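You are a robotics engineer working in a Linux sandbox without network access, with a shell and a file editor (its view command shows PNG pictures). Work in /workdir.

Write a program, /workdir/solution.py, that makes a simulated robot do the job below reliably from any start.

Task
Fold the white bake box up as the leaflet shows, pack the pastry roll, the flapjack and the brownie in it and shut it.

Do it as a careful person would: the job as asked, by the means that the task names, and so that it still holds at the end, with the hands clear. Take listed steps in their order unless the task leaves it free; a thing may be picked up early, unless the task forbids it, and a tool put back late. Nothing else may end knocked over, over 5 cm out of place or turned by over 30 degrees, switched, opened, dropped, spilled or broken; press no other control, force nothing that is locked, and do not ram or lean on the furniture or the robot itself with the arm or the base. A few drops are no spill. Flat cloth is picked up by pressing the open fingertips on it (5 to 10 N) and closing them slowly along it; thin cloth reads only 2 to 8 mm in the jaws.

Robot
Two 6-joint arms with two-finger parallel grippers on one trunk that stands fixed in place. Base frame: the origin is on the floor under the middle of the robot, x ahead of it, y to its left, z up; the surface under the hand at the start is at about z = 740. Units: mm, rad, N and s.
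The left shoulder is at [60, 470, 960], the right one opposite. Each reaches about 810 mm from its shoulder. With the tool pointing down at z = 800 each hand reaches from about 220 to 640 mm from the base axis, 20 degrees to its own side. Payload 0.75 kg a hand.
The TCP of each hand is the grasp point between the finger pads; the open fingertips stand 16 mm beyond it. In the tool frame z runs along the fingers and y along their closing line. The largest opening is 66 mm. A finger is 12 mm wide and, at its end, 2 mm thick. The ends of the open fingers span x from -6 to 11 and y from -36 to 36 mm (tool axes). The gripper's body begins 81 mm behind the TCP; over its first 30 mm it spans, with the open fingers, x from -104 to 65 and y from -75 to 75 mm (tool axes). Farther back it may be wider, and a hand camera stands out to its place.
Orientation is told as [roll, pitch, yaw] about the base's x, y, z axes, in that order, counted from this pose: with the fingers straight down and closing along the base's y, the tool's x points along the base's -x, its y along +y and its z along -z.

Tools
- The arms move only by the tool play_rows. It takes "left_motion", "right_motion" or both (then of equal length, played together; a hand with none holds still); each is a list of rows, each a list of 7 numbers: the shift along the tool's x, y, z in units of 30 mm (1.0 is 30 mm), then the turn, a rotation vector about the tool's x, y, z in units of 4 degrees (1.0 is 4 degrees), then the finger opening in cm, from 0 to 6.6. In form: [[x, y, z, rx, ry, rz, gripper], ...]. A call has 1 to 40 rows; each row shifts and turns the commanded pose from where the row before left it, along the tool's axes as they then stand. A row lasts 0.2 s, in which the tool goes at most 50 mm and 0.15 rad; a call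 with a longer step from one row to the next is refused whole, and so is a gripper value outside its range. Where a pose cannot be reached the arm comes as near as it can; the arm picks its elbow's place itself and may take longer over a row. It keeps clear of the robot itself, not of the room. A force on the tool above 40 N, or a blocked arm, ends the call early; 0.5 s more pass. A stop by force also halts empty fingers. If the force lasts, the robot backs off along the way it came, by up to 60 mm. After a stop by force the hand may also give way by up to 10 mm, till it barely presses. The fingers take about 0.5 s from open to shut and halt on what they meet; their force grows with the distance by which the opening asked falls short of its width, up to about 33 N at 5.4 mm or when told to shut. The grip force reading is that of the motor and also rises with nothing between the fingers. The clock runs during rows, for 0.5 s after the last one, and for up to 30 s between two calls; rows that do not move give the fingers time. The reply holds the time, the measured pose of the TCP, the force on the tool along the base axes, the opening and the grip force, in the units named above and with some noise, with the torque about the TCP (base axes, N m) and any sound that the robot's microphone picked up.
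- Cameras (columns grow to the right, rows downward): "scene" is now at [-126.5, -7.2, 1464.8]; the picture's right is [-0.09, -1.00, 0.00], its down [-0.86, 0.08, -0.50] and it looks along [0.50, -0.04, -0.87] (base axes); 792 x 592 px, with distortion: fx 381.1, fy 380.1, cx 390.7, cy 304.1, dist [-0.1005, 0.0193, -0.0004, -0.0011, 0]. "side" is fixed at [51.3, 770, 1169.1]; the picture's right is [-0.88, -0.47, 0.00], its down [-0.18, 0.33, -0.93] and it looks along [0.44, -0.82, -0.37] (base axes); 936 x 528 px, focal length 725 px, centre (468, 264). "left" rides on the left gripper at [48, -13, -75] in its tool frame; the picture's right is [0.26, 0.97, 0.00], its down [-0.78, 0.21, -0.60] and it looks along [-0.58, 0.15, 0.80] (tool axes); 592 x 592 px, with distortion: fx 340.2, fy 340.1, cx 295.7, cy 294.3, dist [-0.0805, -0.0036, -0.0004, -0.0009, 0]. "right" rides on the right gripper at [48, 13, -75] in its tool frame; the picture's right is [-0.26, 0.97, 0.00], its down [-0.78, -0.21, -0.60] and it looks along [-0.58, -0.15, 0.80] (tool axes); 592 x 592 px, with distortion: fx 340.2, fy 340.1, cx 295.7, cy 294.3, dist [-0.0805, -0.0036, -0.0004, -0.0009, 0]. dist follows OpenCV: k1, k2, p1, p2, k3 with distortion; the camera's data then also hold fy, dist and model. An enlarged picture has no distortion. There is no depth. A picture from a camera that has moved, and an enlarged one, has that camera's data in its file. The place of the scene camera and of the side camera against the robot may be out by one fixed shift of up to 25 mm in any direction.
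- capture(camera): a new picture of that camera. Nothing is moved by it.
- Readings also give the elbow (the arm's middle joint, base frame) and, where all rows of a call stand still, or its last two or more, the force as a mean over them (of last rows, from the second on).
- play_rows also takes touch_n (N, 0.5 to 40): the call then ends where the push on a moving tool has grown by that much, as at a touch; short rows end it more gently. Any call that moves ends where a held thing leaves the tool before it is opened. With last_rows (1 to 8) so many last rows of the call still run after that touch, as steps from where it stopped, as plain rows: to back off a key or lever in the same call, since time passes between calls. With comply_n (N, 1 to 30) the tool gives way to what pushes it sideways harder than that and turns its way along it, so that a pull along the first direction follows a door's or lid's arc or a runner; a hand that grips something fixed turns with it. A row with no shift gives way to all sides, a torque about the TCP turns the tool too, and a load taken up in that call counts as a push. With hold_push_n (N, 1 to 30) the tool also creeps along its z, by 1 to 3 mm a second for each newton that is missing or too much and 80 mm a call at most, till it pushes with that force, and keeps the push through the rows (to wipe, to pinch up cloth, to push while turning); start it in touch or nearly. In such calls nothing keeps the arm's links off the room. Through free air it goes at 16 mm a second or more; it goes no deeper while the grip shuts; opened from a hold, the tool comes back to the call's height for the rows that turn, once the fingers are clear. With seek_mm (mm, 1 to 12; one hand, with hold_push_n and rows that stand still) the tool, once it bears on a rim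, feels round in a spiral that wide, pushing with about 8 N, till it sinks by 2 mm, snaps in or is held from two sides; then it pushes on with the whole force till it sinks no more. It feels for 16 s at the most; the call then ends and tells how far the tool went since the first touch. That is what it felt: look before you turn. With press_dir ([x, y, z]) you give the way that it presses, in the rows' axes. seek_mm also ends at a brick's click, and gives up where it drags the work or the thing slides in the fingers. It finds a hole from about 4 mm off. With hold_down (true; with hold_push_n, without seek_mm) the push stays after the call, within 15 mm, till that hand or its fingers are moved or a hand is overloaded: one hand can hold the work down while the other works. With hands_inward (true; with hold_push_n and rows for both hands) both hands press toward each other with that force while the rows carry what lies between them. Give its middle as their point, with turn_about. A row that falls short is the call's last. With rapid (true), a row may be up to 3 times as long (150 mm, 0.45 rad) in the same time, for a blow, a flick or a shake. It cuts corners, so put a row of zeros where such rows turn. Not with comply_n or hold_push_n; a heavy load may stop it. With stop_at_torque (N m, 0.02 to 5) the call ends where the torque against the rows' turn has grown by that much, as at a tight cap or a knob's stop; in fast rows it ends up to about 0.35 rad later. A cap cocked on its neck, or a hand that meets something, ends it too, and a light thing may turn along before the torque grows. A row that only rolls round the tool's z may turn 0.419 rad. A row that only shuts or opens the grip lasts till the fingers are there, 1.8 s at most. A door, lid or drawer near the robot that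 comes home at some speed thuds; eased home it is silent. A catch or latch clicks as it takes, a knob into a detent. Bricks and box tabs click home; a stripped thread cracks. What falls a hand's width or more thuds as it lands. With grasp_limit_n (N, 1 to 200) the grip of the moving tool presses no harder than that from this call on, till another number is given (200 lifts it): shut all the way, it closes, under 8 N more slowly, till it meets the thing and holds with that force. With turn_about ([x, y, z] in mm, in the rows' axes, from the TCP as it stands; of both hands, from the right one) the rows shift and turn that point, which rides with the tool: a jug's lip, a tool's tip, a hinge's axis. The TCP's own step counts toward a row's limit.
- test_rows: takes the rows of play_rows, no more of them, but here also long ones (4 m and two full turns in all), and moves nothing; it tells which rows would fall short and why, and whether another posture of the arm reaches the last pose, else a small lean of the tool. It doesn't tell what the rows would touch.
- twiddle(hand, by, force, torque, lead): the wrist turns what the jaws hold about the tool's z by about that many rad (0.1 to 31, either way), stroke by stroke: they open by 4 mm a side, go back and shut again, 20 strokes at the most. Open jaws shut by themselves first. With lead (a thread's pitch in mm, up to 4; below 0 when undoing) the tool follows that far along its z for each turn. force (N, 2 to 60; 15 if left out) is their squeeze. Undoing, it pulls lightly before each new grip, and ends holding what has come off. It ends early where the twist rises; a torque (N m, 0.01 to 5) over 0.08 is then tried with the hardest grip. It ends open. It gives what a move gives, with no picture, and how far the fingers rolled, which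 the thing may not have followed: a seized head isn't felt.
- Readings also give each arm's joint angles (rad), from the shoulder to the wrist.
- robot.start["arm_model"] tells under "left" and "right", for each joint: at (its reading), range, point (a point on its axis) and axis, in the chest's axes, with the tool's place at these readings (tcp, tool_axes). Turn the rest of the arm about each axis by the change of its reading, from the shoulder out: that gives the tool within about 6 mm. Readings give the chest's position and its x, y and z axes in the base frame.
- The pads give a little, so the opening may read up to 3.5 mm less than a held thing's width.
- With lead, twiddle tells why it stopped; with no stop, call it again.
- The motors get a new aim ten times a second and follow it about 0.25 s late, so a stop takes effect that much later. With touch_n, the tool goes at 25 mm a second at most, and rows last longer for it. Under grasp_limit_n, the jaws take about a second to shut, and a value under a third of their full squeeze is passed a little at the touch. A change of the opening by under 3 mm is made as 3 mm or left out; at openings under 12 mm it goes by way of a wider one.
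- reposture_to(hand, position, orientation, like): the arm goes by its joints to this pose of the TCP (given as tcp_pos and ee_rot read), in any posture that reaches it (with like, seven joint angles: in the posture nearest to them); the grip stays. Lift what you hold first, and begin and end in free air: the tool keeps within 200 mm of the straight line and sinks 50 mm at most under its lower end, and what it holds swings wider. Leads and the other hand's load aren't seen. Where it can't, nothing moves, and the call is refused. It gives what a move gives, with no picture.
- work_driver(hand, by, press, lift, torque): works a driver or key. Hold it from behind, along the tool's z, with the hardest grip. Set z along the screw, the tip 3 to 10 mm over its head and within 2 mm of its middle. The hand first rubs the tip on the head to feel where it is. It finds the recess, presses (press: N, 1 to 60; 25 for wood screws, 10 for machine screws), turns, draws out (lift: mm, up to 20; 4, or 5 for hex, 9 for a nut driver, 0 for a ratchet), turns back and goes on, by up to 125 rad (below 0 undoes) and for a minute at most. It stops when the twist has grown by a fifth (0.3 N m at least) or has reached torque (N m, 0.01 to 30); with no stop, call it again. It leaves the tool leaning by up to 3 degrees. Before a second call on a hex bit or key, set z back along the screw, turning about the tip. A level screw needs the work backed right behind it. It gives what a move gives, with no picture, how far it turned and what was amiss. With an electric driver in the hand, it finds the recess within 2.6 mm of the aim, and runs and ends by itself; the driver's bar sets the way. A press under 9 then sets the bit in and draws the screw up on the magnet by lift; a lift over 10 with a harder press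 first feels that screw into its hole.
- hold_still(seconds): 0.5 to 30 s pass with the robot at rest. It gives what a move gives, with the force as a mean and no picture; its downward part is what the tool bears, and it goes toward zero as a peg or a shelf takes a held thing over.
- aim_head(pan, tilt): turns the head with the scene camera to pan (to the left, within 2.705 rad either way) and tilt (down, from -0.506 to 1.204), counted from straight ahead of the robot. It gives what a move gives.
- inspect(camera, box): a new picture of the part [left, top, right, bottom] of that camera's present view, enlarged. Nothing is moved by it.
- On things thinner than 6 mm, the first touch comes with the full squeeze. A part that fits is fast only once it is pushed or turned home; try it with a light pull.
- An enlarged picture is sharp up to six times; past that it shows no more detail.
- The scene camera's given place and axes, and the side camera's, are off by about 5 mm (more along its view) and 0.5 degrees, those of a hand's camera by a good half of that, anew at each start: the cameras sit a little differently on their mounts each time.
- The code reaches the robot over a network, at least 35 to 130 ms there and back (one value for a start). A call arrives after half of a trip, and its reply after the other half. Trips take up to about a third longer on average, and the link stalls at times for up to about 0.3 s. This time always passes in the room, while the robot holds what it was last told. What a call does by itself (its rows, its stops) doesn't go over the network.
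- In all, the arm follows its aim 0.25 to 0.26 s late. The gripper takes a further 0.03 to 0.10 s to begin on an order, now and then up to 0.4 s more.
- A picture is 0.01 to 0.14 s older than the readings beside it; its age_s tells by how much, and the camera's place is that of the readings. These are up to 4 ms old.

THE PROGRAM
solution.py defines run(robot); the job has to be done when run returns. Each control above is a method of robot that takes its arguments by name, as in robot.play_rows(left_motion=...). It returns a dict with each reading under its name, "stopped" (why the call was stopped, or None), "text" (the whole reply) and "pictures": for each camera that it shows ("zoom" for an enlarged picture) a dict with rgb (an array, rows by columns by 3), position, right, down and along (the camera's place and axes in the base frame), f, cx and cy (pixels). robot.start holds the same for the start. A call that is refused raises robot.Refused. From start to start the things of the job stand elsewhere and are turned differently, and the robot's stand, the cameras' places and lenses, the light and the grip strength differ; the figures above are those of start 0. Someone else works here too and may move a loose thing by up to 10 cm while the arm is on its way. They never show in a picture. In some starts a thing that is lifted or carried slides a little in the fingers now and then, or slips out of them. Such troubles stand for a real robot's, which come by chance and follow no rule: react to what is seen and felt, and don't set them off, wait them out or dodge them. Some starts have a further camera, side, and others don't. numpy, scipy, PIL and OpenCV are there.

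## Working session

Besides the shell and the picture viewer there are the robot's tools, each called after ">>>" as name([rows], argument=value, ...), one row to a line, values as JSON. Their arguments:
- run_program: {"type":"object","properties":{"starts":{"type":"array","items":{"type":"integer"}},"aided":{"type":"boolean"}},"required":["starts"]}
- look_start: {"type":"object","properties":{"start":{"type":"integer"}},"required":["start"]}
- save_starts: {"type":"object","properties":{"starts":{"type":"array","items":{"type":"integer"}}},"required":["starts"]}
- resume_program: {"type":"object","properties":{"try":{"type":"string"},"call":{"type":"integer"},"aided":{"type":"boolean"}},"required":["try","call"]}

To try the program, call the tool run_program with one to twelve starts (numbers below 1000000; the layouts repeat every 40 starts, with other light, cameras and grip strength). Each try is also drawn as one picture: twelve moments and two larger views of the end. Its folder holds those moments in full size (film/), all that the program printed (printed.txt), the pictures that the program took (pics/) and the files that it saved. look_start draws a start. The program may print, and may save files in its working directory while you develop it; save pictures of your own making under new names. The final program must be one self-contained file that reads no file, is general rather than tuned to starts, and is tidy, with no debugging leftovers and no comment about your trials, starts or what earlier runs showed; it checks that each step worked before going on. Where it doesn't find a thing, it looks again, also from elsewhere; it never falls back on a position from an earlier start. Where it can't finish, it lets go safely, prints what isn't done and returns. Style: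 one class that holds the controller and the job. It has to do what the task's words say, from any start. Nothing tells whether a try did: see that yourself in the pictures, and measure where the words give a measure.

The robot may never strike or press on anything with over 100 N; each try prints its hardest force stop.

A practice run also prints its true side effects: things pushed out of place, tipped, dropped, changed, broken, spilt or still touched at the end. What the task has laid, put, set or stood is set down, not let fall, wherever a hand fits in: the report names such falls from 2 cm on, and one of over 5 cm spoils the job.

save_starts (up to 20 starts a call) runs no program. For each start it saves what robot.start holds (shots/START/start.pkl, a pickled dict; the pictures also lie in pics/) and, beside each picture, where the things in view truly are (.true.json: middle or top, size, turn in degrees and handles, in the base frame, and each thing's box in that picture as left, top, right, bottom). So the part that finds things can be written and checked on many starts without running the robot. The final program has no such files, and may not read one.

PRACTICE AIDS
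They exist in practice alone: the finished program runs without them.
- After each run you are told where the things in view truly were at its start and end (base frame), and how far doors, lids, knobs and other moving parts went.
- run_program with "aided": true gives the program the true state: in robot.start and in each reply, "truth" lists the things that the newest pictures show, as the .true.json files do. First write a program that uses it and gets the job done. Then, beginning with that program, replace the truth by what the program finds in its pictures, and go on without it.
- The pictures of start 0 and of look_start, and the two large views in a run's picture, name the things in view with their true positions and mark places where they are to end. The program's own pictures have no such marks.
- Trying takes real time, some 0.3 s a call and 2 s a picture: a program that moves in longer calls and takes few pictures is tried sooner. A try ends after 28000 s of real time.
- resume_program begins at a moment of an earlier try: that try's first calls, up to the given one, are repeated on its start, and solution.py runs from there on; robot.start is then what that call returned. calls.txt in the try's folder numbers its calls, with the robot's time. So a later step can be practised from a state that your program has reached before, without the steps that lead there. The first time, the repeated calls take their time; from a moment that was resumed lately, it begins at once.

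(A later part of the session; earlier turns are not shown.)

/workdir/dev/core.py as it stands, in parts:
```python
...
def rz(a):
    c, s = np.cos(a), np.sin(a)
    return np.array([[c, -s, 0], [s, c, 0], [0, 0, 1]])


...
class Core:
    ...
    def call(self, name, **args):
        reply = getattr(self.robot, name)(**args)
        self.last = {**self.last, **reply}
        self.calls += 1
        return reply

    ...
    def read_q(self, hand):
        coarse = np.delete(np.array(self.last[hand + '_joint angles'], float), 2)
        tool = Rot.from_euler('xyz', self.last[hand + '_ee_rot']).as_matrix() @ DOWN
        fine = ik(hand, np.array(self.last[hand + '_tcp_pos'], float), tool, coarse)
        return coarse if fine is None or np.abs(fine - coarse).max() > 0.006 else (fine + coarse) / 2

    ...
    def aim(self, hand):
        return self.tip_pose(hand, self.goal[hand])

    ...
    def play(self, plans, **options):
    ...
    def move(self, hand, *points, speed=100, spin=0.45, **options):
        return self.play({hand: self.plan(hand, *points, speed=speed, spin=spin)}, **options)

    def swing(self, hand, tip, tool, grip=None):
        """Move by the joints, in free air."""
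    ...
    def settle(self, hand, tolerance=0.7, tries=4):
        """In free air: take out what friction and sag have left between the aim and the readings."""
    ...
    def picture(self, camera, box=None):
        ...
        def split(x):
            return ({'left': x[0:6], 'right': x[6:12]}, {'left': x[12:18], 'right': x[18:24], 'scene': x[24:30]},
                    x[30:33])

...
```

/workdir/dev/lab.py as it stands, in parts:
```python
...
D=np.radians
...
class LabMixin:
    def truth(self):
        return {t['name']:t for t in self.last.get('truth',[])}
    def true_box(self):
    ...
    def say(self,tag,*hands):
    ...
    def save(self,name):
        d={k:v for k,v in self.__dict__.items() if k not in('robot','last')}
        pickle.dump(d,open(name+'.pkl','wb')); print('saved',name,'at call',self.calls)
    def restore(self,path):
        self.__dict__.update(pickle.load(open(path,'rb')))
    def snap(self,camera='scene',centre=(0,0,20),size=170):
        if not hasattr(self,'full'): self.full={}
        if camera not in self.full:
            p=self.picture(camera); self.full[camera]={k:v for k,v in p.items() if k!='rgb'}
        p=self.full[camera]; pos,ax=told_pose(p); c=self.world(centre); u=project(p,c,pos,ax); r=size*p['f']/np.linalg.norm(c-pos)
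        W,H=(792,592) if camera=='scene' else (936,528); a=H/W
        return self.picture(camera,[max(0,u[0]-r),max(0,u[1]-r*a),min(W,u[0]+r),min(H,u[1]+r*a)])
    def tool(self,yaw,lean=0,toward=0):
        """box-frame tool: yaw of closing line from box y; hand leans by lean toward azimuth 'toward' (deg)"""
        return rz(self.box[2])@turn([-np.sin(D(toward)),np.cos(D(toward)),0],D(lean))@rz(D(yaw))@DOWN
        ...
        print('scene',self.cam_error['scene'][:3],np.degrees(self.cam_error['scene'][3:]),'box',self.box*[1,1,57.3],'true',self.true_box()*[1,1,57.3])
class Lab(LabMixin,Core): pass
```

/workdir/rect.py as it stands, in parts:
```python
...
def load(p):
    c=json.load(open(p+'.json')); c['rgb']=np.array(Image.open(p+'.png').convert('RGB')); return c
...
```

```bash
cd /workdir; python3 - <<'EOF'
s=open('dev/lab.py').read()
s=s.replace("class Lab(LabMixin,Core): pass","""    def play(self,plans,**o):
        ok=super().play(plans,**o)
        for h in plans: LOG.append(dict(h=h,sent=self.sent[h].copy(),goal=self.goal[h].copy(),slide=self.slide[h].copy(),q=self.read_q(h),load=self.load[h].copy(),n=len(plans[h]),call=self.calls,F=self.last[h+'_contact_force']))
        return ok
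    def mark(self,name,h='right'):
        self.move(h,(None,)); self.save(name); pickle.dump(LOG,open('log.pkl','wb'))
LOG=[]
class Lab(LabMixin,Core): pass""")
open('dev/lab.py','w').write(s)
EOF
cat > dev/mont.py <<'EOF'
import sys,glob,numpy as np,cv2
from PIL import Image
# mont.py run [first] [cols] [width] : montage of the program's pictures
run=sorted(glob.glob(f'/workdir/runs/{sys.argv[1]}*'))[-1]
sel=sys.argv[2] if len(sys.argv)>2 else ':'
cols=int(sys.argv[3]) if len(sys.argv)>3 else 3; w=int(sys.argv[4]) if len(sys.argv)>4 else 460
fs=[f for f in sorted(glob.glob(run+'/pics/*.png'),key=lambda f:int(f.split('/')[-1].split('_')[0])) if '/000_' not in f]
fs=eval(f'fs[{sel}]') if ':' in sel else [fs[int(i)] for i in sel.split(',')]
h=int(w*0.66); ims=[]
for f in fs:
    im=np.array(Image.open(f).convert('RGB')); im=(255*np.clip(im/np.percentile(im,99.5),0,1)**0.8).astype(np.uint8)
    k=min(w/im.shape[1],h/im.shape[0]); im=cv2.resize(im,None,fx=k,fy=k,interpolation=cv2.INTER_AREA)
    o=np.zeros((h,w,3),np.uint8); o[:im.shape[0],:im.shape[1]]=im[:h,:w]; cv2.putText(o,f.split('/')[-1][:-4],(3,14),0,.45,(255,0,0),1); ims.append(o)
while len(ims)%cols: ims.append(ims[0]*0)
Image.fromarray(np.vstack([np.hstack(ims[i:i+cols]) for i in range(0,len(ims),cols)])).save('/workdir/v/a.png'); print(len(fs))
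EOF
cat > solution.py <<'EOF'
import sys; sys.path.insert(0,'/workdir/dev')
from lab import *
def run(robot):
    j=Lab(robot); j.restore('/workdir/runs/007_start16/cal.pkl')
    W=j.world; dn=np.array([0,0,-1.]); Z=np.zeros(3); h='right'
    I=np.array([-84,0,3.])
    def pt(roll,w,z=0):
        R=j.tool(90,roll,0); a=rz(j.box[2])@[-np.cos(D(roll)),0,np.sin(D(roll))]
        return W(I+[0,0,z])+a*w/2,R,w
    j.swing(h,*pt(-2,66,60)); j.move(h,pt(-2,66,8)); j.settle(h); j.say('pre',h)
    j.move(h,pt(-2,66),(None,None,None,8*dn),speed=20); j.say('down',h); j.snap('side',(-120,0,15),70); j.mark('down')
    for w in (62,59,56):
        j.move(h,pt(-2,w)); j.say(f'w{w}',h)
    j.snap('side',(-120,0,15),70); j.picture(h)
    for phi in (5,10,20,30,40,50):
        E=np.array([-91.5-50.5*np.cos(D(phi)),0,1.5+50.5*np.sin(D(phi))]); d=E-I
        j.move(h,pt(np.degrees(np.arctan2(d[2],-d[0]))-0.5,np.linalg.norm(d)-2),spin=0.2); j.say(f'phi{phi}',h)
        if phi in (10,30,50): j.snap('side',(-120,0,15),70)
    j.mark('lift')
    j.move(h,(None,None,66)); j.say('open',h)
    j.move(h,(j.aim(h)[0]+[0,0,60],None,None,Z)); j.say('up',h); j.snap('side',(-120,0,15),70); j.say('end')
EOF
```

```text
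(no output)
```

>>> resume_program(try="007_start16", call=103, aided=true)

```text
start 16: the program ran to its end; ended at 275 s after 28 calls; force stops 0; side effects: none; picture: runs/008_start16/film.png
truly, at the start (base frame, mm): white bake box middle [400.0, -53.0, 741.0], turned -178.0 degrees; pastry roll middle [580.0, 286.0, 758.0], turned -76.0 degrees; white bake box inside top [400.0, -55.0, 743.0], turned -178.0 degrees; flapjack middle [506.0, 273.0, 755.0], turned -85.0 degrees; brownie middle [429.0, 260.0, 756.0], turned -72.0 degrees; white bake box right side middle [283.0, -56.0, 741.0], turned to 0.0 degrees (shut 90.0, open 0.0); white bake box back wall middle [403.0, -153.0, 741.0], turned to -0.0 degrees (shut 90.0, open 0.0); white bake box right back ear middle [286.0, -156.0, 741.0], turned to 0.0 degrees (shut 90.0, open 0.0); white bake box front wall middle [397.0, 47.0, 741.0], turned to -0.0 degrees (shut 90.0, open 0.0); white bake box right front ear middle [280.0, 43.0, 741.0], turned to -0.0 degrees (shut 90.0, open 0.0); white bake box wall top middle [396.0, 75.0, 741.0], turned to -0.0 degrees (shut 90.0, open 0.0); white bake box left side middle [517.0, -50.0, 741.0], turned to 0.0 degrees (shut 90.0, open 0.0); white bake box inner wall middle [396.0, 104.0, 741.0], turned to -0.0 degrees (shut 90.0, open 0.0); baking sheet middle [506.0, 273.0, 744.0], turned -80.0 degrees; white bake box left back ear middle [520.0, -149.0, 741.0], turned to 0.0 degrees (shut 90.0, open 0.0); white bake box lid middle [405.0, -247.0, 741.0], turned to 0.0 degrees (shut 90.0, open 0.0)
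truly, at the end (base frame, mm): white bake box middle [402.0, -54.0, 742.0], turned -178.0 degrees; pastry roll middle [580.0, 286.0, 758.0], turned -76.0 degrees; white bake box inside top [402.0, -56.0, 743.0], turned -178.0 degrees; flapjack middle [506.0, 273.0, 755.0], turned -85.0 degrees; brownie middle [429.0, 260.0, 756.0], turned -72.0 degrees; white bake box right side middle [285.0, -57.0, 742.0], turned to 0.2 degrees (shut 90.0, open 0.0); white bake box right front ear middle [283.0, 43.0, 742.0], turned to 0.3 degrees (shut 90.0, open 0.0); white bake box right back ear middle [288.0, -157.0, 742.0], turned to 0.1 degrees (shut 90.0, open 0.0); white bake box front wall middle [400.0, 45.0, 742.0], turned to 0.2 degrees (shut 90.0, open 0.0); white bake box back wall middle [405.0, -154.0, 742.0], turned to -0.0 degrees (shut 90.0, open 0.0); white bake box wall top middle [399.0, 74.0, 742.0], turned to -0.0 degrees (shut 90.0, open 0.0); white bake box inner wall middle [398.0, 103.0, 742.0], turned to -0.0 degrees (shut 90.0, open 0.0); white bake box right lid wing middle [301.0, -254.0, 742.0], turned to 0.0 degrees (shut 90.0, open 0.0); white bake box left side middle [519.0, -51.0, 742.0], turned to 0.0 degrees (shut 90.0, open 0.0); white bake box lid middle [408.0, -249.0, 741.0], turned to 0.0 degrees (shut 90.0, open 0.0); white bake box left front ear middle [517.0, 49.0, 742.0], turned to 0.0 degrees (shut 90.0, open 0.0)
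truly, parts that move: white bake box right side turns from 90 (shut) to 0 (open) degrees: 0 at the start, 0 to 9.8 on the way, 0.2 at the end; white bake box back wall turns from 90 (shut) to 0 (open) degrees: -0 at the start, -0 to 0.1 on the way, -0 at the end; white bake box right back ear turns from 90 (shut) to 0 (open) degrees: 0 at the start, 0 to 0.1 on the way, 0.1 at the end; white bake box front wall turns from 90 (shut) to 0 (open) degrees: -0 at the start, -0 to 0.2 on the way, 0.2 at the end; white bake box right front ear turns from 90 (shut) to 0 (open) degrees: -0 at the start, -0 to 0.3 on the way, 0.3 at the end; white bake box wall top turns from 90 (shut) to 0 (open) degrees: -0 at the start, -0 to -0 on the way, -0 at the end; white bake box left side turns from 90 (shut) to 0 (open) degrees: 0 at the start, 0 to 0 on the way, 0 at the end; white bake box inner wall turns from 90 (shut) to 0 (open) degrees: -0 at the start, -0 to -0 on the way, -0 at the end
[110] pre: box [400, -53, 741] -178 t0  | r tip [-117.2   -0.8    8.7] e [-0.2 -0.8 -1.2] w66 g0
[111] down: box [400, -53, 741] -178 t0  | r tip [-116.4   -1.5    0.4] e [ 0.5 -1.5 -1.5] w66 g0
saved down at call 113
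[114] w62: box [400, -53, 741] -178 t0  | r tip [-114.9   -2.     0.2] e [ 0.1 -2.  -1.7] w62 g0
[115] w59: box [400, -53, 741] -178 t0  | r tip [-113.3   -1.5    0.3] e [ 0.2 -1.5 -1.6] w59 g0
[116] w56: box [399, -53, 741] -178 t0  | r tip [-112.5   -2.     0.2] e [-0.5 -2.  -1.8] w57 g4
[119] phi5: box [399, -53, 741] -178 t0 R5 | r tip [-112.9   -1.8    2.4] e [-0.9 -1.8 -1.7] w57 g3
[120] phi10: box [399, -53, 741] -178 t0 R10 | r tip [-112.8   -1.6    4.7] e [-1.1 -1.6 -1.6] w57 g3
[122] phi20: box [399, -53, 741] -178 t0  | r tip [-110.9   -1.6    9. ] e [-0.3 -1.6 -1.3] w55 g0
[123] phi30: box [399, -53, 741] -178 t0  | r tip [-109.4   -1.4   13.2] e [-0.5 -1.4 -1.1] w54 g0
[125] phi40: box [399, -53, 741] -178 t0  | r tip [-106.6   -1.2   17.1] e [-0.2 -1.2 -0.6] w54 g0
[126] phi50: box [399, -53, 741] -178 t0  | r tip [-103.7   -1.    21.1] e [-0.3 -1.   0.3] w53 g0
saved lift at call 128
[129] open: box [402, -52, 741] -179 t0  | r tip [-105.4    0.4   25. ] e [-2.   0.4  4.3] w65 g0
[130] up: box [402, -54, 742] -178 t0  | r tip [-102.2   -1.1   78.2] e [ 1.2 -1.1 -2.5] w66 g0
[131] end: box [402, -54, 742] -178 t0
```

```bash
cd /workdir; python3 dev/mont.py 008 : 3 500
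```

```text
7
```

View /workdir/v/a.png

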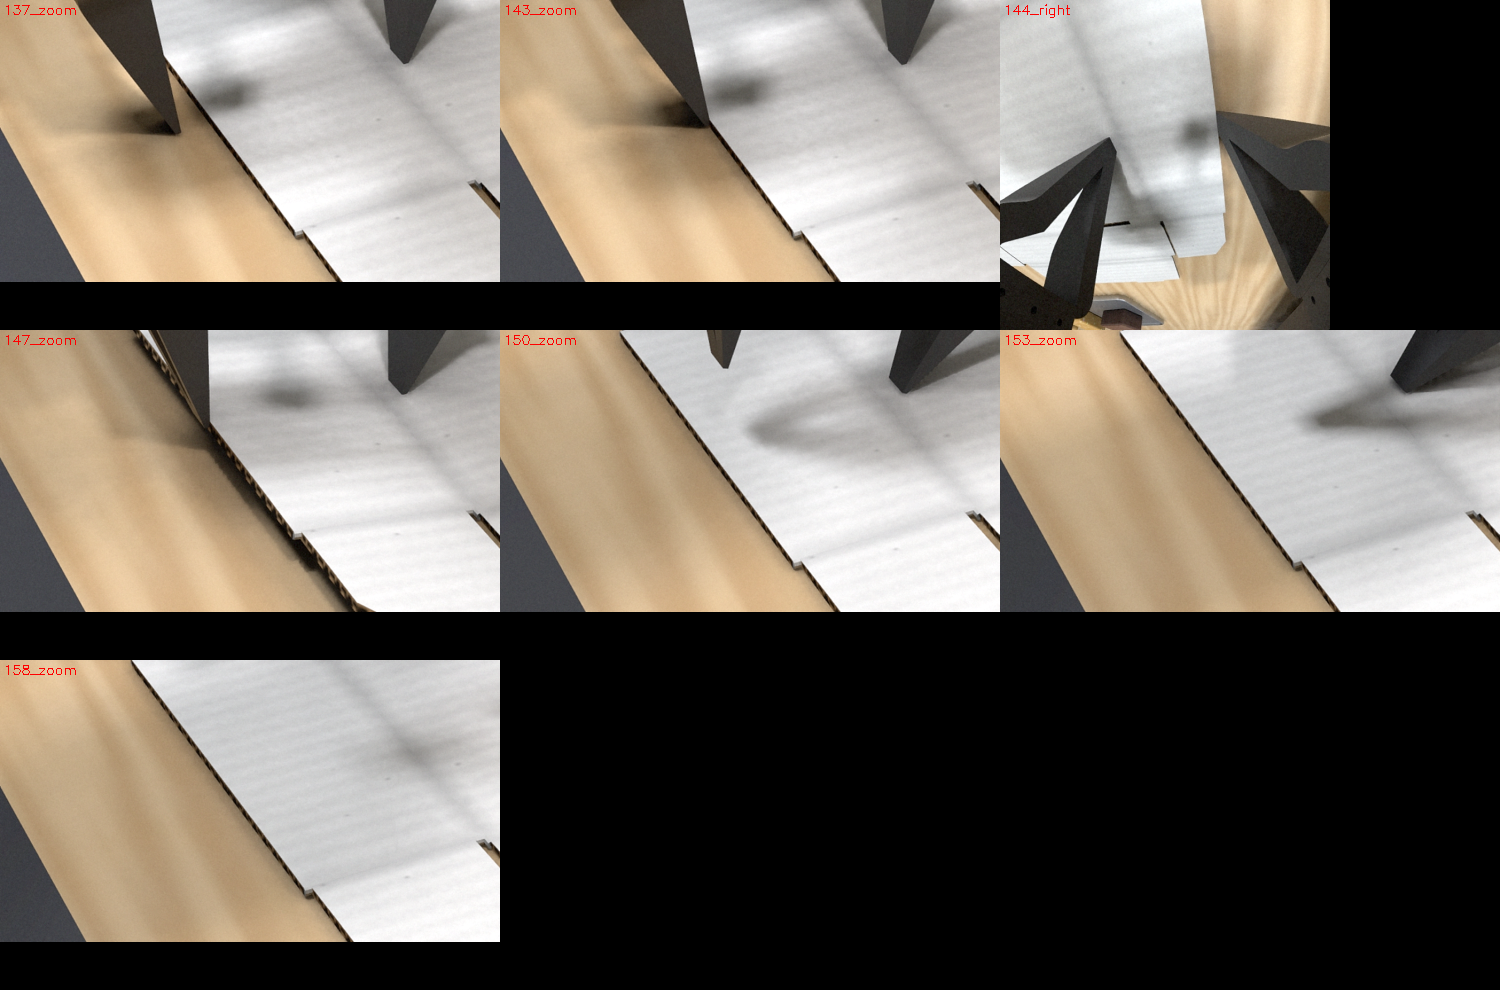

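```bash
cd /workdir; cat > solution.py <<'EOF'
import sys; sys.path.insert(0,'/workdir/dev')
from lab import *
def run(robot):
    j=Lab(robot); j.restore('/workdir/runs/008_start16/down.pkl')
    W=j.world; dn=np.array([0,0,-1.]); Z=np.zeros(3); h='right'
    I=np.array([-84,0,3.])
    def pt(roll,w,z=0,g=None):
        R=j.tool(90,roll,0); a=rz(j.box[2])@[-np.cos(D(roll)),0,np.sin(D(roll))]
        return W(I+[0,0,z])+a*w/2,R,w if g is None else g
    for press,sq in ((12,6),(16,10),(22,15)):
        j.move(h,(*pt(-3,66),press*dn)); j.move(h,pt(-3,62),pt(-3,59)); j.say('press',h)
        j.move(h,pt(-3,57,g=50),grasp_limit_n=sq); j.move(h,(None,)); j.say(f'sq{sq}',h)
        for phi in (5,10,15,20,25,30,35,40,45,50,55):
            E=np.array([-91.5-50.5*np.cos(D(phi)),0,1.5+50.5*np.sin(D(phi))]); d=E-I
            j.move(h,pt(np.degrees(np.arctan2(d[2],-d[0]))-1.5,np.linalg.norm(d)-1,g=50),spin=0.2); j.say(f'phi{phi}',h)
            if j.truth()['white bake box right side']['now']<phi-12: break
        else:
            j.snap('side',(-120,0,15),70); j.mark('lift')
        j.move(h,(None,None,66),grasp_limit_n=200); j.say('open',h)
        j.move(h,(None,None,None,Z),(j.aim(h)[0]+[0,0,40],)); j.say('up',h)
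        if j.truth()['white bake box right side']['now']>5 or phi==55: break
        j.box=j.true_box()+[-1.3,-1,0]; j.move(h,pt(-3,66,20),pt(-3,66,0))
    j.snap('side',(-120,0,15),70); j.say('end'); j.mark('end')
EOF
```

```text
(no output)
```

>>> resume_program(try="008_start16", call=113, aided=true)

```text
start 16: the program ran to its end; ended at 280 s after 20 calls; force stops 1, the hardest at 40 N; side effects: none; picture: runs/009_start16/film.png
truly, at the start (base frame, mm): white bake box middle [400.0, -53.0, 741.0], turned -178.0 degrees; pastry roll middle [580.0, 286.0, 758.0], turned -76.0 degrees; white bake box inside top [400.0, -55.0, 743.0], turned -178.0 degrees; flapjack middle [506.0, 273.0, 755.0], turned -85.0 degrees; brownie middle [429.0, 260.0, 756.0], turned -72.0 degrees; white bake box right side middle [283.0, -56.0, 741.0], turned to 0.0 degrees (shut 90.0, open 0.0); white bake box back wall middle [403.0, -153.0, 741.0], turned to -0.0 degrees (shut 90.0, open 0.0); white bake box right back ear middle [286.0, -156.0, 741.0], turned to 0.0 degrees (shut 90.0, open 0.0); white bake box front wall middle [397.0, 47.0, 741.0], turned to -0.0 degrees (shut 90.0, open 0.0); white bake box right front ear middle [280.0, 43.0, 741.0], turned to -0.0 degrees (shut 90.0, open 0.0); white bake box wall top middle [396.0, 75.0, 741.0], turned to -0.0 degrees (shut 90.0, open 0.0); white bake box left side middle [517.0, -50.0, 741.0], turned to 0.0 degrees (shut 90.0, open 0.0); white bake box inner wall middle [396.0, 104.0, 741.0], turned to -0.0 degrees (shut 90.0, open 0.0); baking sheet middle [506.0, 273.0, 744.0], turned -80.0 degrees; white bake box left back ear middle [520.0, -149.0, 741.0], turned to 0.0 degrees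 (shut 90.0, open 0.0); white bake box lid middle [405.0, -247.0, 741.0], turned to 0.0 degrees (shut 90.0, open 0.0)
truly, at the end (base frame, mm): white bake box middle [400.0, -52.0, 741.0], turned -178.0 degrees; pastry roll middle [580.0, 286.0, 758.0], turned -76.0 degrees; white bake box inside top [400.0, -54.0, 743.0], turned -178.0 degrees; flapjack middle [506.0, 273.0, 755.0], turned -85.0 degrees; brownie middle [429.0, 260.0, 756.0], turned -72.0 degrees; white bake box right side middle [285.0, -55.0, 751.0], turned to 22.7 degrees (shut 90.0, open 0.0); white bake box right back ear middle [288.0, -155.0, 751.0], turned to 0.1 degrees (shut 90.0, open 0.0); white bake box right front ear middle [282.0, 45.0, 751.0], turned to -0.0 degrees (shut 90.0, open 0.0); white bake box front wall middle [397.0, 48.0, 742.0], turned to 0.2 degrees (shut 90.0, open 0.0); white bake box back wall middle [403.0, -152.0, 742.0], turned to 0.0 degrees (shut 90.0, open 0.0); white bake box wall top middle [396.0, 77.0, 742.0], turned to -0.0 degrees (shut 90.0, open 0.0); white bake box inner wall middle [395.0, 105.0, 742.0], turned to -0.0 degrees (shut 90.0, open 0.0); white bake box right lid wing middle [299.0, -252.0, 742.0], turned to 0.0 degrees (shut 90.0, open 0.0); white bake box left side middle [517.0, -48.0, 741.0], turned to 0.0 degrees (shut 90.0, open 0.0); white bake box lid middle [406.0, -246.0, 742.0], turned to -0.0 degrees (shut 90.0, open 0.0); white bake box left back ear middle [520.0, -148.0, 742.0], turned to 0.0 degrees (shut 90.0, open 0.0)
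truly, parts that move: white bake box right side turns from 90 (shut) to 0 (open) degrees: 0 at the start, 0 to 48.8 on the way, 22.7 at the end; white bake box back wall turns from 90 (shut) to 0 (open) degrees: -0 at the start, -0 to 0.1 on the way, 0 at the end; white bake box right back ear turns from 90 (shut) to 0 (open) degrees: 0 at the start, 0 to 0.1 on the way, 0.1 at the end; white bake box front wall turns from 90 (shut) to 0 (open) degrees: -0 at the start, -0 to 0.2 on the way, 0.2 at the end; white bake box right front ear turns from 90 (shut) to 0 (open) degrees: -0 at the start, -0 to -0 on the way, -0 at the end; white bake box wall top turns from 90 (shut) to 0 (open) degrees: -0 at the start, -0 to -0 on the way, -0 at the end; white bake box left side turns from 90 (shut) to 0 (open) degrees: 0 at the start, 0 to 0 on the way, 0 at the end; white bake box inner wall turns from 90 (shut) to 0 (open) degrees: -0 at the start, -0 to -0 on the way, -0 at the end
[115] press: box [397, -53, 741] -178 t0  | r tip [-117.6   -2.     0. ] e [-4.2 -2.  -1.4] w60 g4
[117] sq6: box [397, -53, 741] -178 t0  | r tip [-115.5   -1.8   -0. ] e [-3.1 -1.8 -1.6] w56 g8
[118] phi5: box [397, -53, 741] -178 t0 R5 | r tip [-115.5   -1.9    2. ] e [-3.  -1.9 -1.7] w56 g7
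[119] phi10: box [397, -53, 741] -178 t0 R9 | r tip [-115.4   -1.9    4. ] e [-3.2 -1.9 -1.8] w56 g6
[120] phi15: box [397, -53, 741] -178 t0 R14 | r tip [-115.1   -1.7    6.2] e [-3.4 -1.7 -1.7] w56 g6
[121] phi20: box [397, -53, 741] -178 t0 R19 | r tip [-114.    -1.8    8.8] e [-2.8 -1.8 -1.2] w55 g5
[122] phi25: box [397, -53, 741] -178 t0 R24 | r tip [-113.7   -1.5   10.6] e [-3.3 -1.5 -1.4] w55 g4
[123] phi30: box [397, -53, 741] -178 t0 R29 | r tip [-112.6   -1.7   12.7] e [-3.2 -1.7 -1.3] w54 g4
[124] phi35: box [397, -53, 741] -178 t0 R34 | r tip [-111.6   -1.4   15. ] e [-3.3 -1.4 -0.9] w54 g5
[125] phi40: box [397, -53, 741] -178 t0 R39 | r tip [-110.4   -1.5   16.7] e [-3.4 -1.5 -0.9] w53 g6
[126] phi45: box [397, -53, 741] -178 t0 R44 | r tip [-109.1   -1.4   18.5] e [-3.4 -1.4 -0.7] w53 g3
[127] phi50: box [397, -53, 741] -178 t0 R49 | r tip [-107.4   -1.3   19.8] e [-3.3 -1.3 -0.9] w52 g4
STOPPED stopped in row 3 (right hand): the force on the tool passed its limit at 40 N (the readings are from after the stop); the commanded pose is now the measured one
[129] phi55: box [398, -53, 741] -178 t0 R23 | r tip [-106.6   -0.9   20.7] e [0. 0. 0.] w49 g0
[130] open: box [399, -52, 741] -178 t0 R23 | r tip [-110.     0.7   26. ] e [-3.4  1.7  5.3] w64 g0
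[131] up: box [400, -52, 741] -178 t0 R23 | r tip [-107.8   -0.8   57.8] e [-1.2  0.1 -2.9] w66 g0
[132] end: box [400, -52, 741] -178 t0 R23
saved end at call 133
```

```bash
cd /workdir; python3 -c "
import pickle,numpy as np
np.set_printoptions(precision=0,suppress=True,linewidth=200)
for r in ('008','009'):
  for l in pickle.load(open(f'runs/{r}_start16/log.pkl','rb')): print(l['call'],l['load'][2],l['F'],(l['sent']-l['q'])*1000,(l['goal']-l['q'])*1000,l['slide'],np.degrees(l['q']))
" | awk 'NR%2==1'
cat > solution.py <<'EOF'
import sys; sys.path.insert(0,'/workdir/dev')
from lab import *
def run(robot):
    j=Lab(robot); j.restore('/workdir/runs/009_start16/end.pkl')
    W=j.world; dn=np.array([0,0,-1.]); Z=np.zeros(3); h='right'
    def ang(): return j.truth()['white bake box right side']['now']
    def sync(): j.box=j.true_box()+[-1.3,-1,0]
    def pt(roll,w,z=0,g=None,d=7.5):
        R=j.tool(90,roll,0); a=rz(j.box[2])@[-np.cos(D(roll)),0,np.sin(D(roll))]
        return W([-91.5+d,0,3+z])+a*w/2,R,w if g is None else g
    sync()
    j.move(h,pt(-2,66,40),pt(-2,66,5)); j.settle(h); j.move(h,pt(-2,66),(None,None,None,8*dn),speed=20); j.say('down',h)
    j.move(h,pt(-2,58),pt(-2,52,g=0),grasp_limit_n=5); j.say('sq',h)
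    for r in (5,10,15,20,25,30):
        j.move(h,pt(r,j.last['right_opening']-2,g=0),spin=0.2); j.say(f'roll{r}',h)
    j.snap('side',(-100,0,25),70)
    j.move(h,pt(30,66),grasp_limit_n=200); j.say('open',h); j.move(h,(None,None,None,Z),pt(10,66,30)); j.say('up',h); j.mark('p2')
    for roll,wait in ((0,0),(0,0),(0,15),(15,0),(30,0),(40,0)):
        sync(); a=ang(); w0=min(66,51*max(0,np.cos(D(a)))+16) if a<85 else 45
        j.move(h,pt(0,w0,60,d=2+(w0-14)/2*(a>=85)),pt(0,w0,3,d=2+(w0-14)/2*(a>=85))); 
        if a<85:
            j.move(h,pt(0,w0,d=2),(None,None,None,6*dn),speed=20)
            for w in np.linspace(w0,3,5)[1:]: j.move(h,pt(0,w,d=2),speed=15); j.say(f' w{w:.0f}',h) if roll==0 and wait==0 and a<60 else 0
        j.move(h,pt(0,3,d=1.5,g=0),grasp_limit_n=15); j.say('pinch',h)
        if roll: j.move(h,pt(roll,3,d=1.5,g=0),spin=0.25); j.say(f'roll{roll}',h)
        if wait: j.call('hold_still',seconds=wait)
        if roll in(0,40) and wait==0 and (a<60 or roll): j.snap('side',(-100,0,25),70)
        j.move(h,(*pt(max(0,roll-20),3,d=1.5,g=0),Z),spin=0.25); j.move(h,(None,None,45),grasp_limit_n=200); j.move(h,(j.aim(h)[0]+[0,0,60],)); j.say('free')
        j.call('hold_still',seconds=5); j.say('5s')
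    j.snap('side',(-100,0,25),120); j.say('end'); j.mark('end')
EOF
```

```text
105 0.0 [-6.8, -13.2, 2.7] [  5.  -0. -14.   0.  -3.  -4.] [-1.  6. -4.  6.  3.  0.] [ 1.  1. -1. -1. -1. -1.] [ 62.  33.  89.  -1.  58. -30.]
107 0.0 [1.9, 5.9, 3.9] [-2. -6.  9. -2. -5. -7.] [ 0. -1. -5.  9. 10. -3.] [-1.  1.  1.  1. -1. -1.] [ 62.  39.  90.  -2.  50. -29.]
109 0.0 [2.1, 4.5, 3.0] [-1. -6.  6. -0. -4. -2.] [ 1. -1. -3. -3.  2.  2.] [-1.  1.  1.  1.  1. -1.] [ 62.  39.  90.  -1.  51. -30.]
111 -8.0 [-3.4, -3.5, 17.0] [-0. 21.  7.  5. -4. -1.] [ 2. -2. -2.  2.  1.  2.] [-1.  1. -1.  1. -1. -1.] [ 62.  40.  90.  -1.  50. -30.]
114 -8.0 [-3.7, -4.8, 15.3] [-1. 23.  1.  5.  0.  1.] [ 1. -0. -7.  2.  6.  6.] [-1.  1. -1.  1.  0. -1.] [ 62.  40.  90.  -1.  50. -30.]
116 -8.0 [-6.6, -8.4, 17.6] [-3. 22.  2.  8. -3. -3.] [-0. -1. -6.  5.  3.  2.] [-1.  1. -1.  1.  1. -1.] [ 62.  40.  90.  -1.  50. -30.]
120 -8.0 [-9.3, -12.5, 17.1] [-4. 27. -6.  5.  5. -2.] [ -2.   4. -14.   4.  13.   2.] [-1.  1. -1.  1.  1. -1.] [ 58.  42.  85.   8.  57. -39.]
123 -8.0 [-9.8, -13.5, 18.0] [ -2.  30. -13.  -3.   6.   2.] [  0.   8. -19.  -0.  17.   6.] [-1.  1. -1.  1.  1. -1.] [ 52.  50.  71.  20.  76. -49.]
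126 -8.0 [-15.1, -17.5, 21.2] [ 0. 27. -9. -9. -8.  3.] [  2.   7. -14.  -3.   7.  -1.] [-1.  1. -1.  1.  1.  1.] [ 47.  63.  52.  31.  98. -51.]
114 -12.0 [8.8, 14.9, 14.0] [ 7.  9. 21. -8. -6. 11.] [ 5. -1. -2. -7. -1.  6.] [ 1. -0.  1. -1. -1.  1.] [ 62.  40.  91.  -2.  49. -29.]
116 -12.0 [-11.6, -12.0, 26.0] [-8. 42. -0. -4. -2. -7.] [ -6.   4. -14.  -4.   4.  -2.] [-1.  1. -1. -1.  1. -1.] [ 62.  40.  91.  -2.  49. -29.]
118 -12.0 [-10.1, -12.8, 23.1] [-7. 42. -2.  6.  3. -6.] [ -5.   4. -16.   4.  10.  -2.] [-1.  1. -1.  1.  1. -1.] [ 61.  41.  88.   2.  52. -34.]
120 -12.0 [-10.7, -11.4, 23.0] [ -7.  46. -12.  -0.  12.  -4.] [ -5.   9. -25.   1.  22.   1.] [-1.  1. -1.  1.  1. -1.] [ 57.  43.  83.  11.  60. -41.]
122 -12.0 [-13.7, -14.5, 23.8] [-8. 41. -4. -2. -4. -5.] [ -5.   5. -16.   3.   9.   0.] [-1.  1. -1.  1.  1. -1.] [ 54.  47.  76.  17.  70. -47.]
124 -12.0 [-13.9, -14.7, 24.2] [ -5.  44. -10.  -9.  -5.   1.] [ -3.   8. -20.  -1.  11.   6.] [-1.  1. -1.  1.  1. -1.] [ 51.  52.  68.  22.  80. -50.]
126 -12.0 [-16.9, -19.0, 27.5] [ -6.  44. -13. -11.  -7.   0.] [ -4.   9. -23.   0.  11.   5.] [-1.  1. -1.  1.  1. -1.] [ 49.  58.  59.  27.  91. -51.]
129 0.0 [-1.4, -2.0, 8.5] [ 1. -0. -0.  0.  1.  0.] [0. 0. 0. 0. 0. 0.] [0. 0. 0. 0. 0. 0.] [ 47.  65.  49.  33. 101. -50.]
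131 0.0 [17.6, 19.5, -6.5] [ -2. -50.  -2.   6.   2.   6.] [-1. -2. -7. -1.  8.  1.] [-0. -1.  1.  1.  1.  1.] [ 47.  61.  50.  33. 104. -49.]
```

>>> resume_program(try="009_start16", call=133, aided=true)

```text
start 16: the program crashed; ended at 414 s after 76 calls; force stops 4, the hardest at 40 N; side effects: bake box right side is still touched; picture: runs/010_start16/film.png
truly, at the start (base frame, mm): white bake box middle [400.0, -53.0, 741.0], turned -178.0 degrees; pastry roll middle [580.0, 286.0, 758.0], turned -76.0 degrees; white bake box inside top [400.0, -55.0, 743.0], turned -178.0 degrees; flapjack middle [506.0, 273.0, 755.0], turned -85.0 degrees; brownie middle [429.0, 260.0, 756.0], turned -72.0 degrees; white bake box right side middle [283.0, -56.0, 741.0], turned to 0.0 degrees (shut 90.0, open 0.0); white bake box back wall middle [403.0, -153.0, 741.0], turned to -0.0 degrees (shut 90.0, open 0.0); white bake box right back ear middle [286.0, -156.0, 741.0], turned to 0.0 degrees (shut 90.0, open 0.0); white bake box front wall middle [397.0, 47.0, 741.0], turned to -0.0 degrees (shut 90.0, open 0.0); white bake box right front ear middle [280.0, 43.0, 741.0], turned to -0.0 degrees (shut 90.0, open 0.0); white bake box wall top middle [396.0, 75.0, 741.0], turned to -0.0 degrees (shut 90.0, open 0.0); white bake box left side middle [517.0, -50.0, 741.0], turned to 0.0 degrees (shut 90.0, open 0.0); white bake box inner wall middle [396.0, 104.0, 741.0], turned to -0.0 degrees (shut 90.0, open 0.0); baking sheet middle [506.0, 273.0, 744.0], turned -80.0 degrees; white bake box left back ear middle [520.0, -149.0, 741.0], turned to 0.0 degrees (shut 90.0, open 0.0); white bake box lid middle [405.0, -247.0, 741.0],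 turned to 0.0 degrees (shut 90.0, open 0.0)
truly, at the end (base frame, mm): white bake box middle [484.0, -29.0, 743.0], turned 176.0 degrees; pastry roll middle [580.0, 286.0, 758.0], turned -76.0 degrees; white bake box inside top [483.0, -31.0, 744.0], turned 176.0 degrees; flapjack middle [506.0, 273.0, 755.0], turned -85.0 degrees; brownie middle [429.0, 260.0, 756.0], turned -72.0 degrees; white bake box right side middle [392.0, -22.0, 769.0], turned to 88.0 degrees (shut 90.0, open 0.0); white bake box right front ear middle [399.0, 78.0, 769.0], turned to -0.3 degrees (shut 90.0, open 0.0); white bake box right back ear middle [384.0, -121.0, 769.0], turned to -0.1 degrees (shut 90.0, open 0.0); white bake box front wall middle [491.0, 71.0, 743.0], turned to 0.4 degrees (shut 90.0, open 0.0); white bake box back wall middle [476.0, -128.0, 743.0], turned to 0.0 degrees (shut 90.0, open 0.0); white bake box wall top middle [493.0, 99.0, 743.0], turned to -0.2 degrees (shut 90.0, open 0.0); white bake box inner wall middle [495.0, 128.0, 743.0], turned to -0.1 degrees (shut 90.0, open 0.0); white bake box right lid wing middle [363.0, -218.0, 744.0], turned to 0.4 degrees (shut 90.0, open 0.0); white bake box left side middle [600.0, -38.0, 742.0], turned to 0.4 degrees (shut 90.0, open 0.0); white bake box lid middle [469.0, -223.0, 743.0], turned to -0.0 degrees (shut 90.0, open 0.0); white bake box left front ear middle [608.0, 62.0, 742.0], turned to 0.4 degrees (shut 90.0, open 0.0)
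truly, parts that move: white bake box right side turns from 90 (shut) to 0 (open) degrees: 0 at the start, 0 to 88 on the way, 88 at the end; white bake box back wall turns from 90 (shut) to 0 (open) degrees: -0 at the start, -0 to 0.2 on the way, 0 at the end; white bake box right back ear turns from 90 (shut) to 0 (open) degrees: 0 at the start, -0.1 to 0.1 on the way, -0.1 at the end; white bake box front wall turns from 90 (shut) to 0 (open) degrees: -0 at the start, -0 to 1.1 on the way, 0.4 at the end; white bake box right front ear turns from 90 (shut) to 0 (open) degrees: -0 at the start, -0.3 to -0 on the way, -0.3 at the end; white bake box wall top turns from 90 (shut) to 0 (open) degrees: -0 at the start, -0.3 to -0 on the way, -0.2 at the end; white bake box left side turns from 90 (shut) to 0 (open) degrees: 0 at the start, 0 to 0.5 on the way, 0.4 at the end; white bake box inner wall turns from 90 (shut) to 0 (open) degrees: -0 at the start, -0.1 to -0 on the way, -0.1 at the end
43, 741] -180 t0 R27 F1
[163] 5s: box [431, -43, 741] -180 t0 R27 F1
[166]  w47: box [426, -44, 741] 180 t0 R23 | r tip [-119.2   -1.5    1.9] e [-6.2 -1.5 -1.1] w47 g0
[167]  w32: box [433, -43, 741] 179 t0 R27 F1 | r tip [-112.5    0.6    5.2] e [-6.9  0.6  2.2] w37 g14
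STOPPED stopped in row 3 (right hand): the force on the tool passed its limit at 40 N (the readings are from after the stop); the commanded pose is now the measured one
[169]  w18: box [440, -41, 741] 179 t0 R31 F1 | r tip [-109.     4.5   10.5] e [0. 0. 0.] w31 g1
[170]  w3: box [454, -36, 741] 178 t0 R46 F1 | r tip [-93.8  11.6  21.2] e [-2.8 11.6 18.2] w15 g26
[171] pinch: box [454, -36, 741] 178 t0 R46 F1 | r tip [-94.   11.6  21. ] e [-2.5 11.6 18. ] w15 g15
[175] free: box [454, -36, 741] 178 t0 R27 F1
[176] 5s: box [454, -36, 741] 178 t0 R27 F1
[183] pinch: box [469, -32, 741] 177 t0 R42 F1 | r tip [-99.6   6.7  12.8] e [-8.1  6.7  9.8] w24 g15
[187] free: box [469, -33, 742] 177 t0 R27
[188] 5s: box [469, -33, 742] 177 t0 R27
STOPPED stopped in row 3 (right hand): the force on the tool passed its limit at 40 N (the readings are from after the stop); the commanded pose is now the measured one
[196] pinch: box [486, -27, 741] 175 t0 R55 | r tip [-95.    9.9  22.8] e [-3.5  9.9 19.8] w13 g15
[197] roll15: box [486, -27, 741] 175 t0 R69 | r tip [-89.5  10.2  27.5] e [ 1.9 10.2 24.1] w13 g15
[200] free: box [484, -30, 742] 176 t0 R34
[201] 5s: box [484, -30, 742] 176 t0 R34
STOPPED stopped in row 3 (right hand): the held thing left the tool; the commanded pose is now the measured one
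[209] pinch: box [484, -29, 743] 176 t1 R88 | r tip [-91.1  -0.3   3.4] e [ 0.4 -0.3  0.4] w2 g16
Traceback (most recent call last):
  File "solution.py", line 25, in run
    if roll: j.move(h,pt(roll,3,d=1.5,g=0),spin=0.25); j.say(f'roll{roll}',h)
             ~~~~~~^^^^^^^^^^^^^^^^^^^^^^^^^^^^^^^^^^
  File "/workdir/dev/core.py", line 285, in move
    return self.play({hand: self.plan(hand, *points, speed=speed, spin=spin)}, **options)
                            ~~~~~~~~~^^^^^^^^^^^^^^^^^^^^^^^^^^^^^^^^^^^^^^^
  File "/workdir/dev/core.py", line 279, in plan
    raise RuntimeError(f'the {hand} hand cannot reach {np.round(new[0])}')
RuntimeError: the right hand cannot reach [392. -25. 744.]
```

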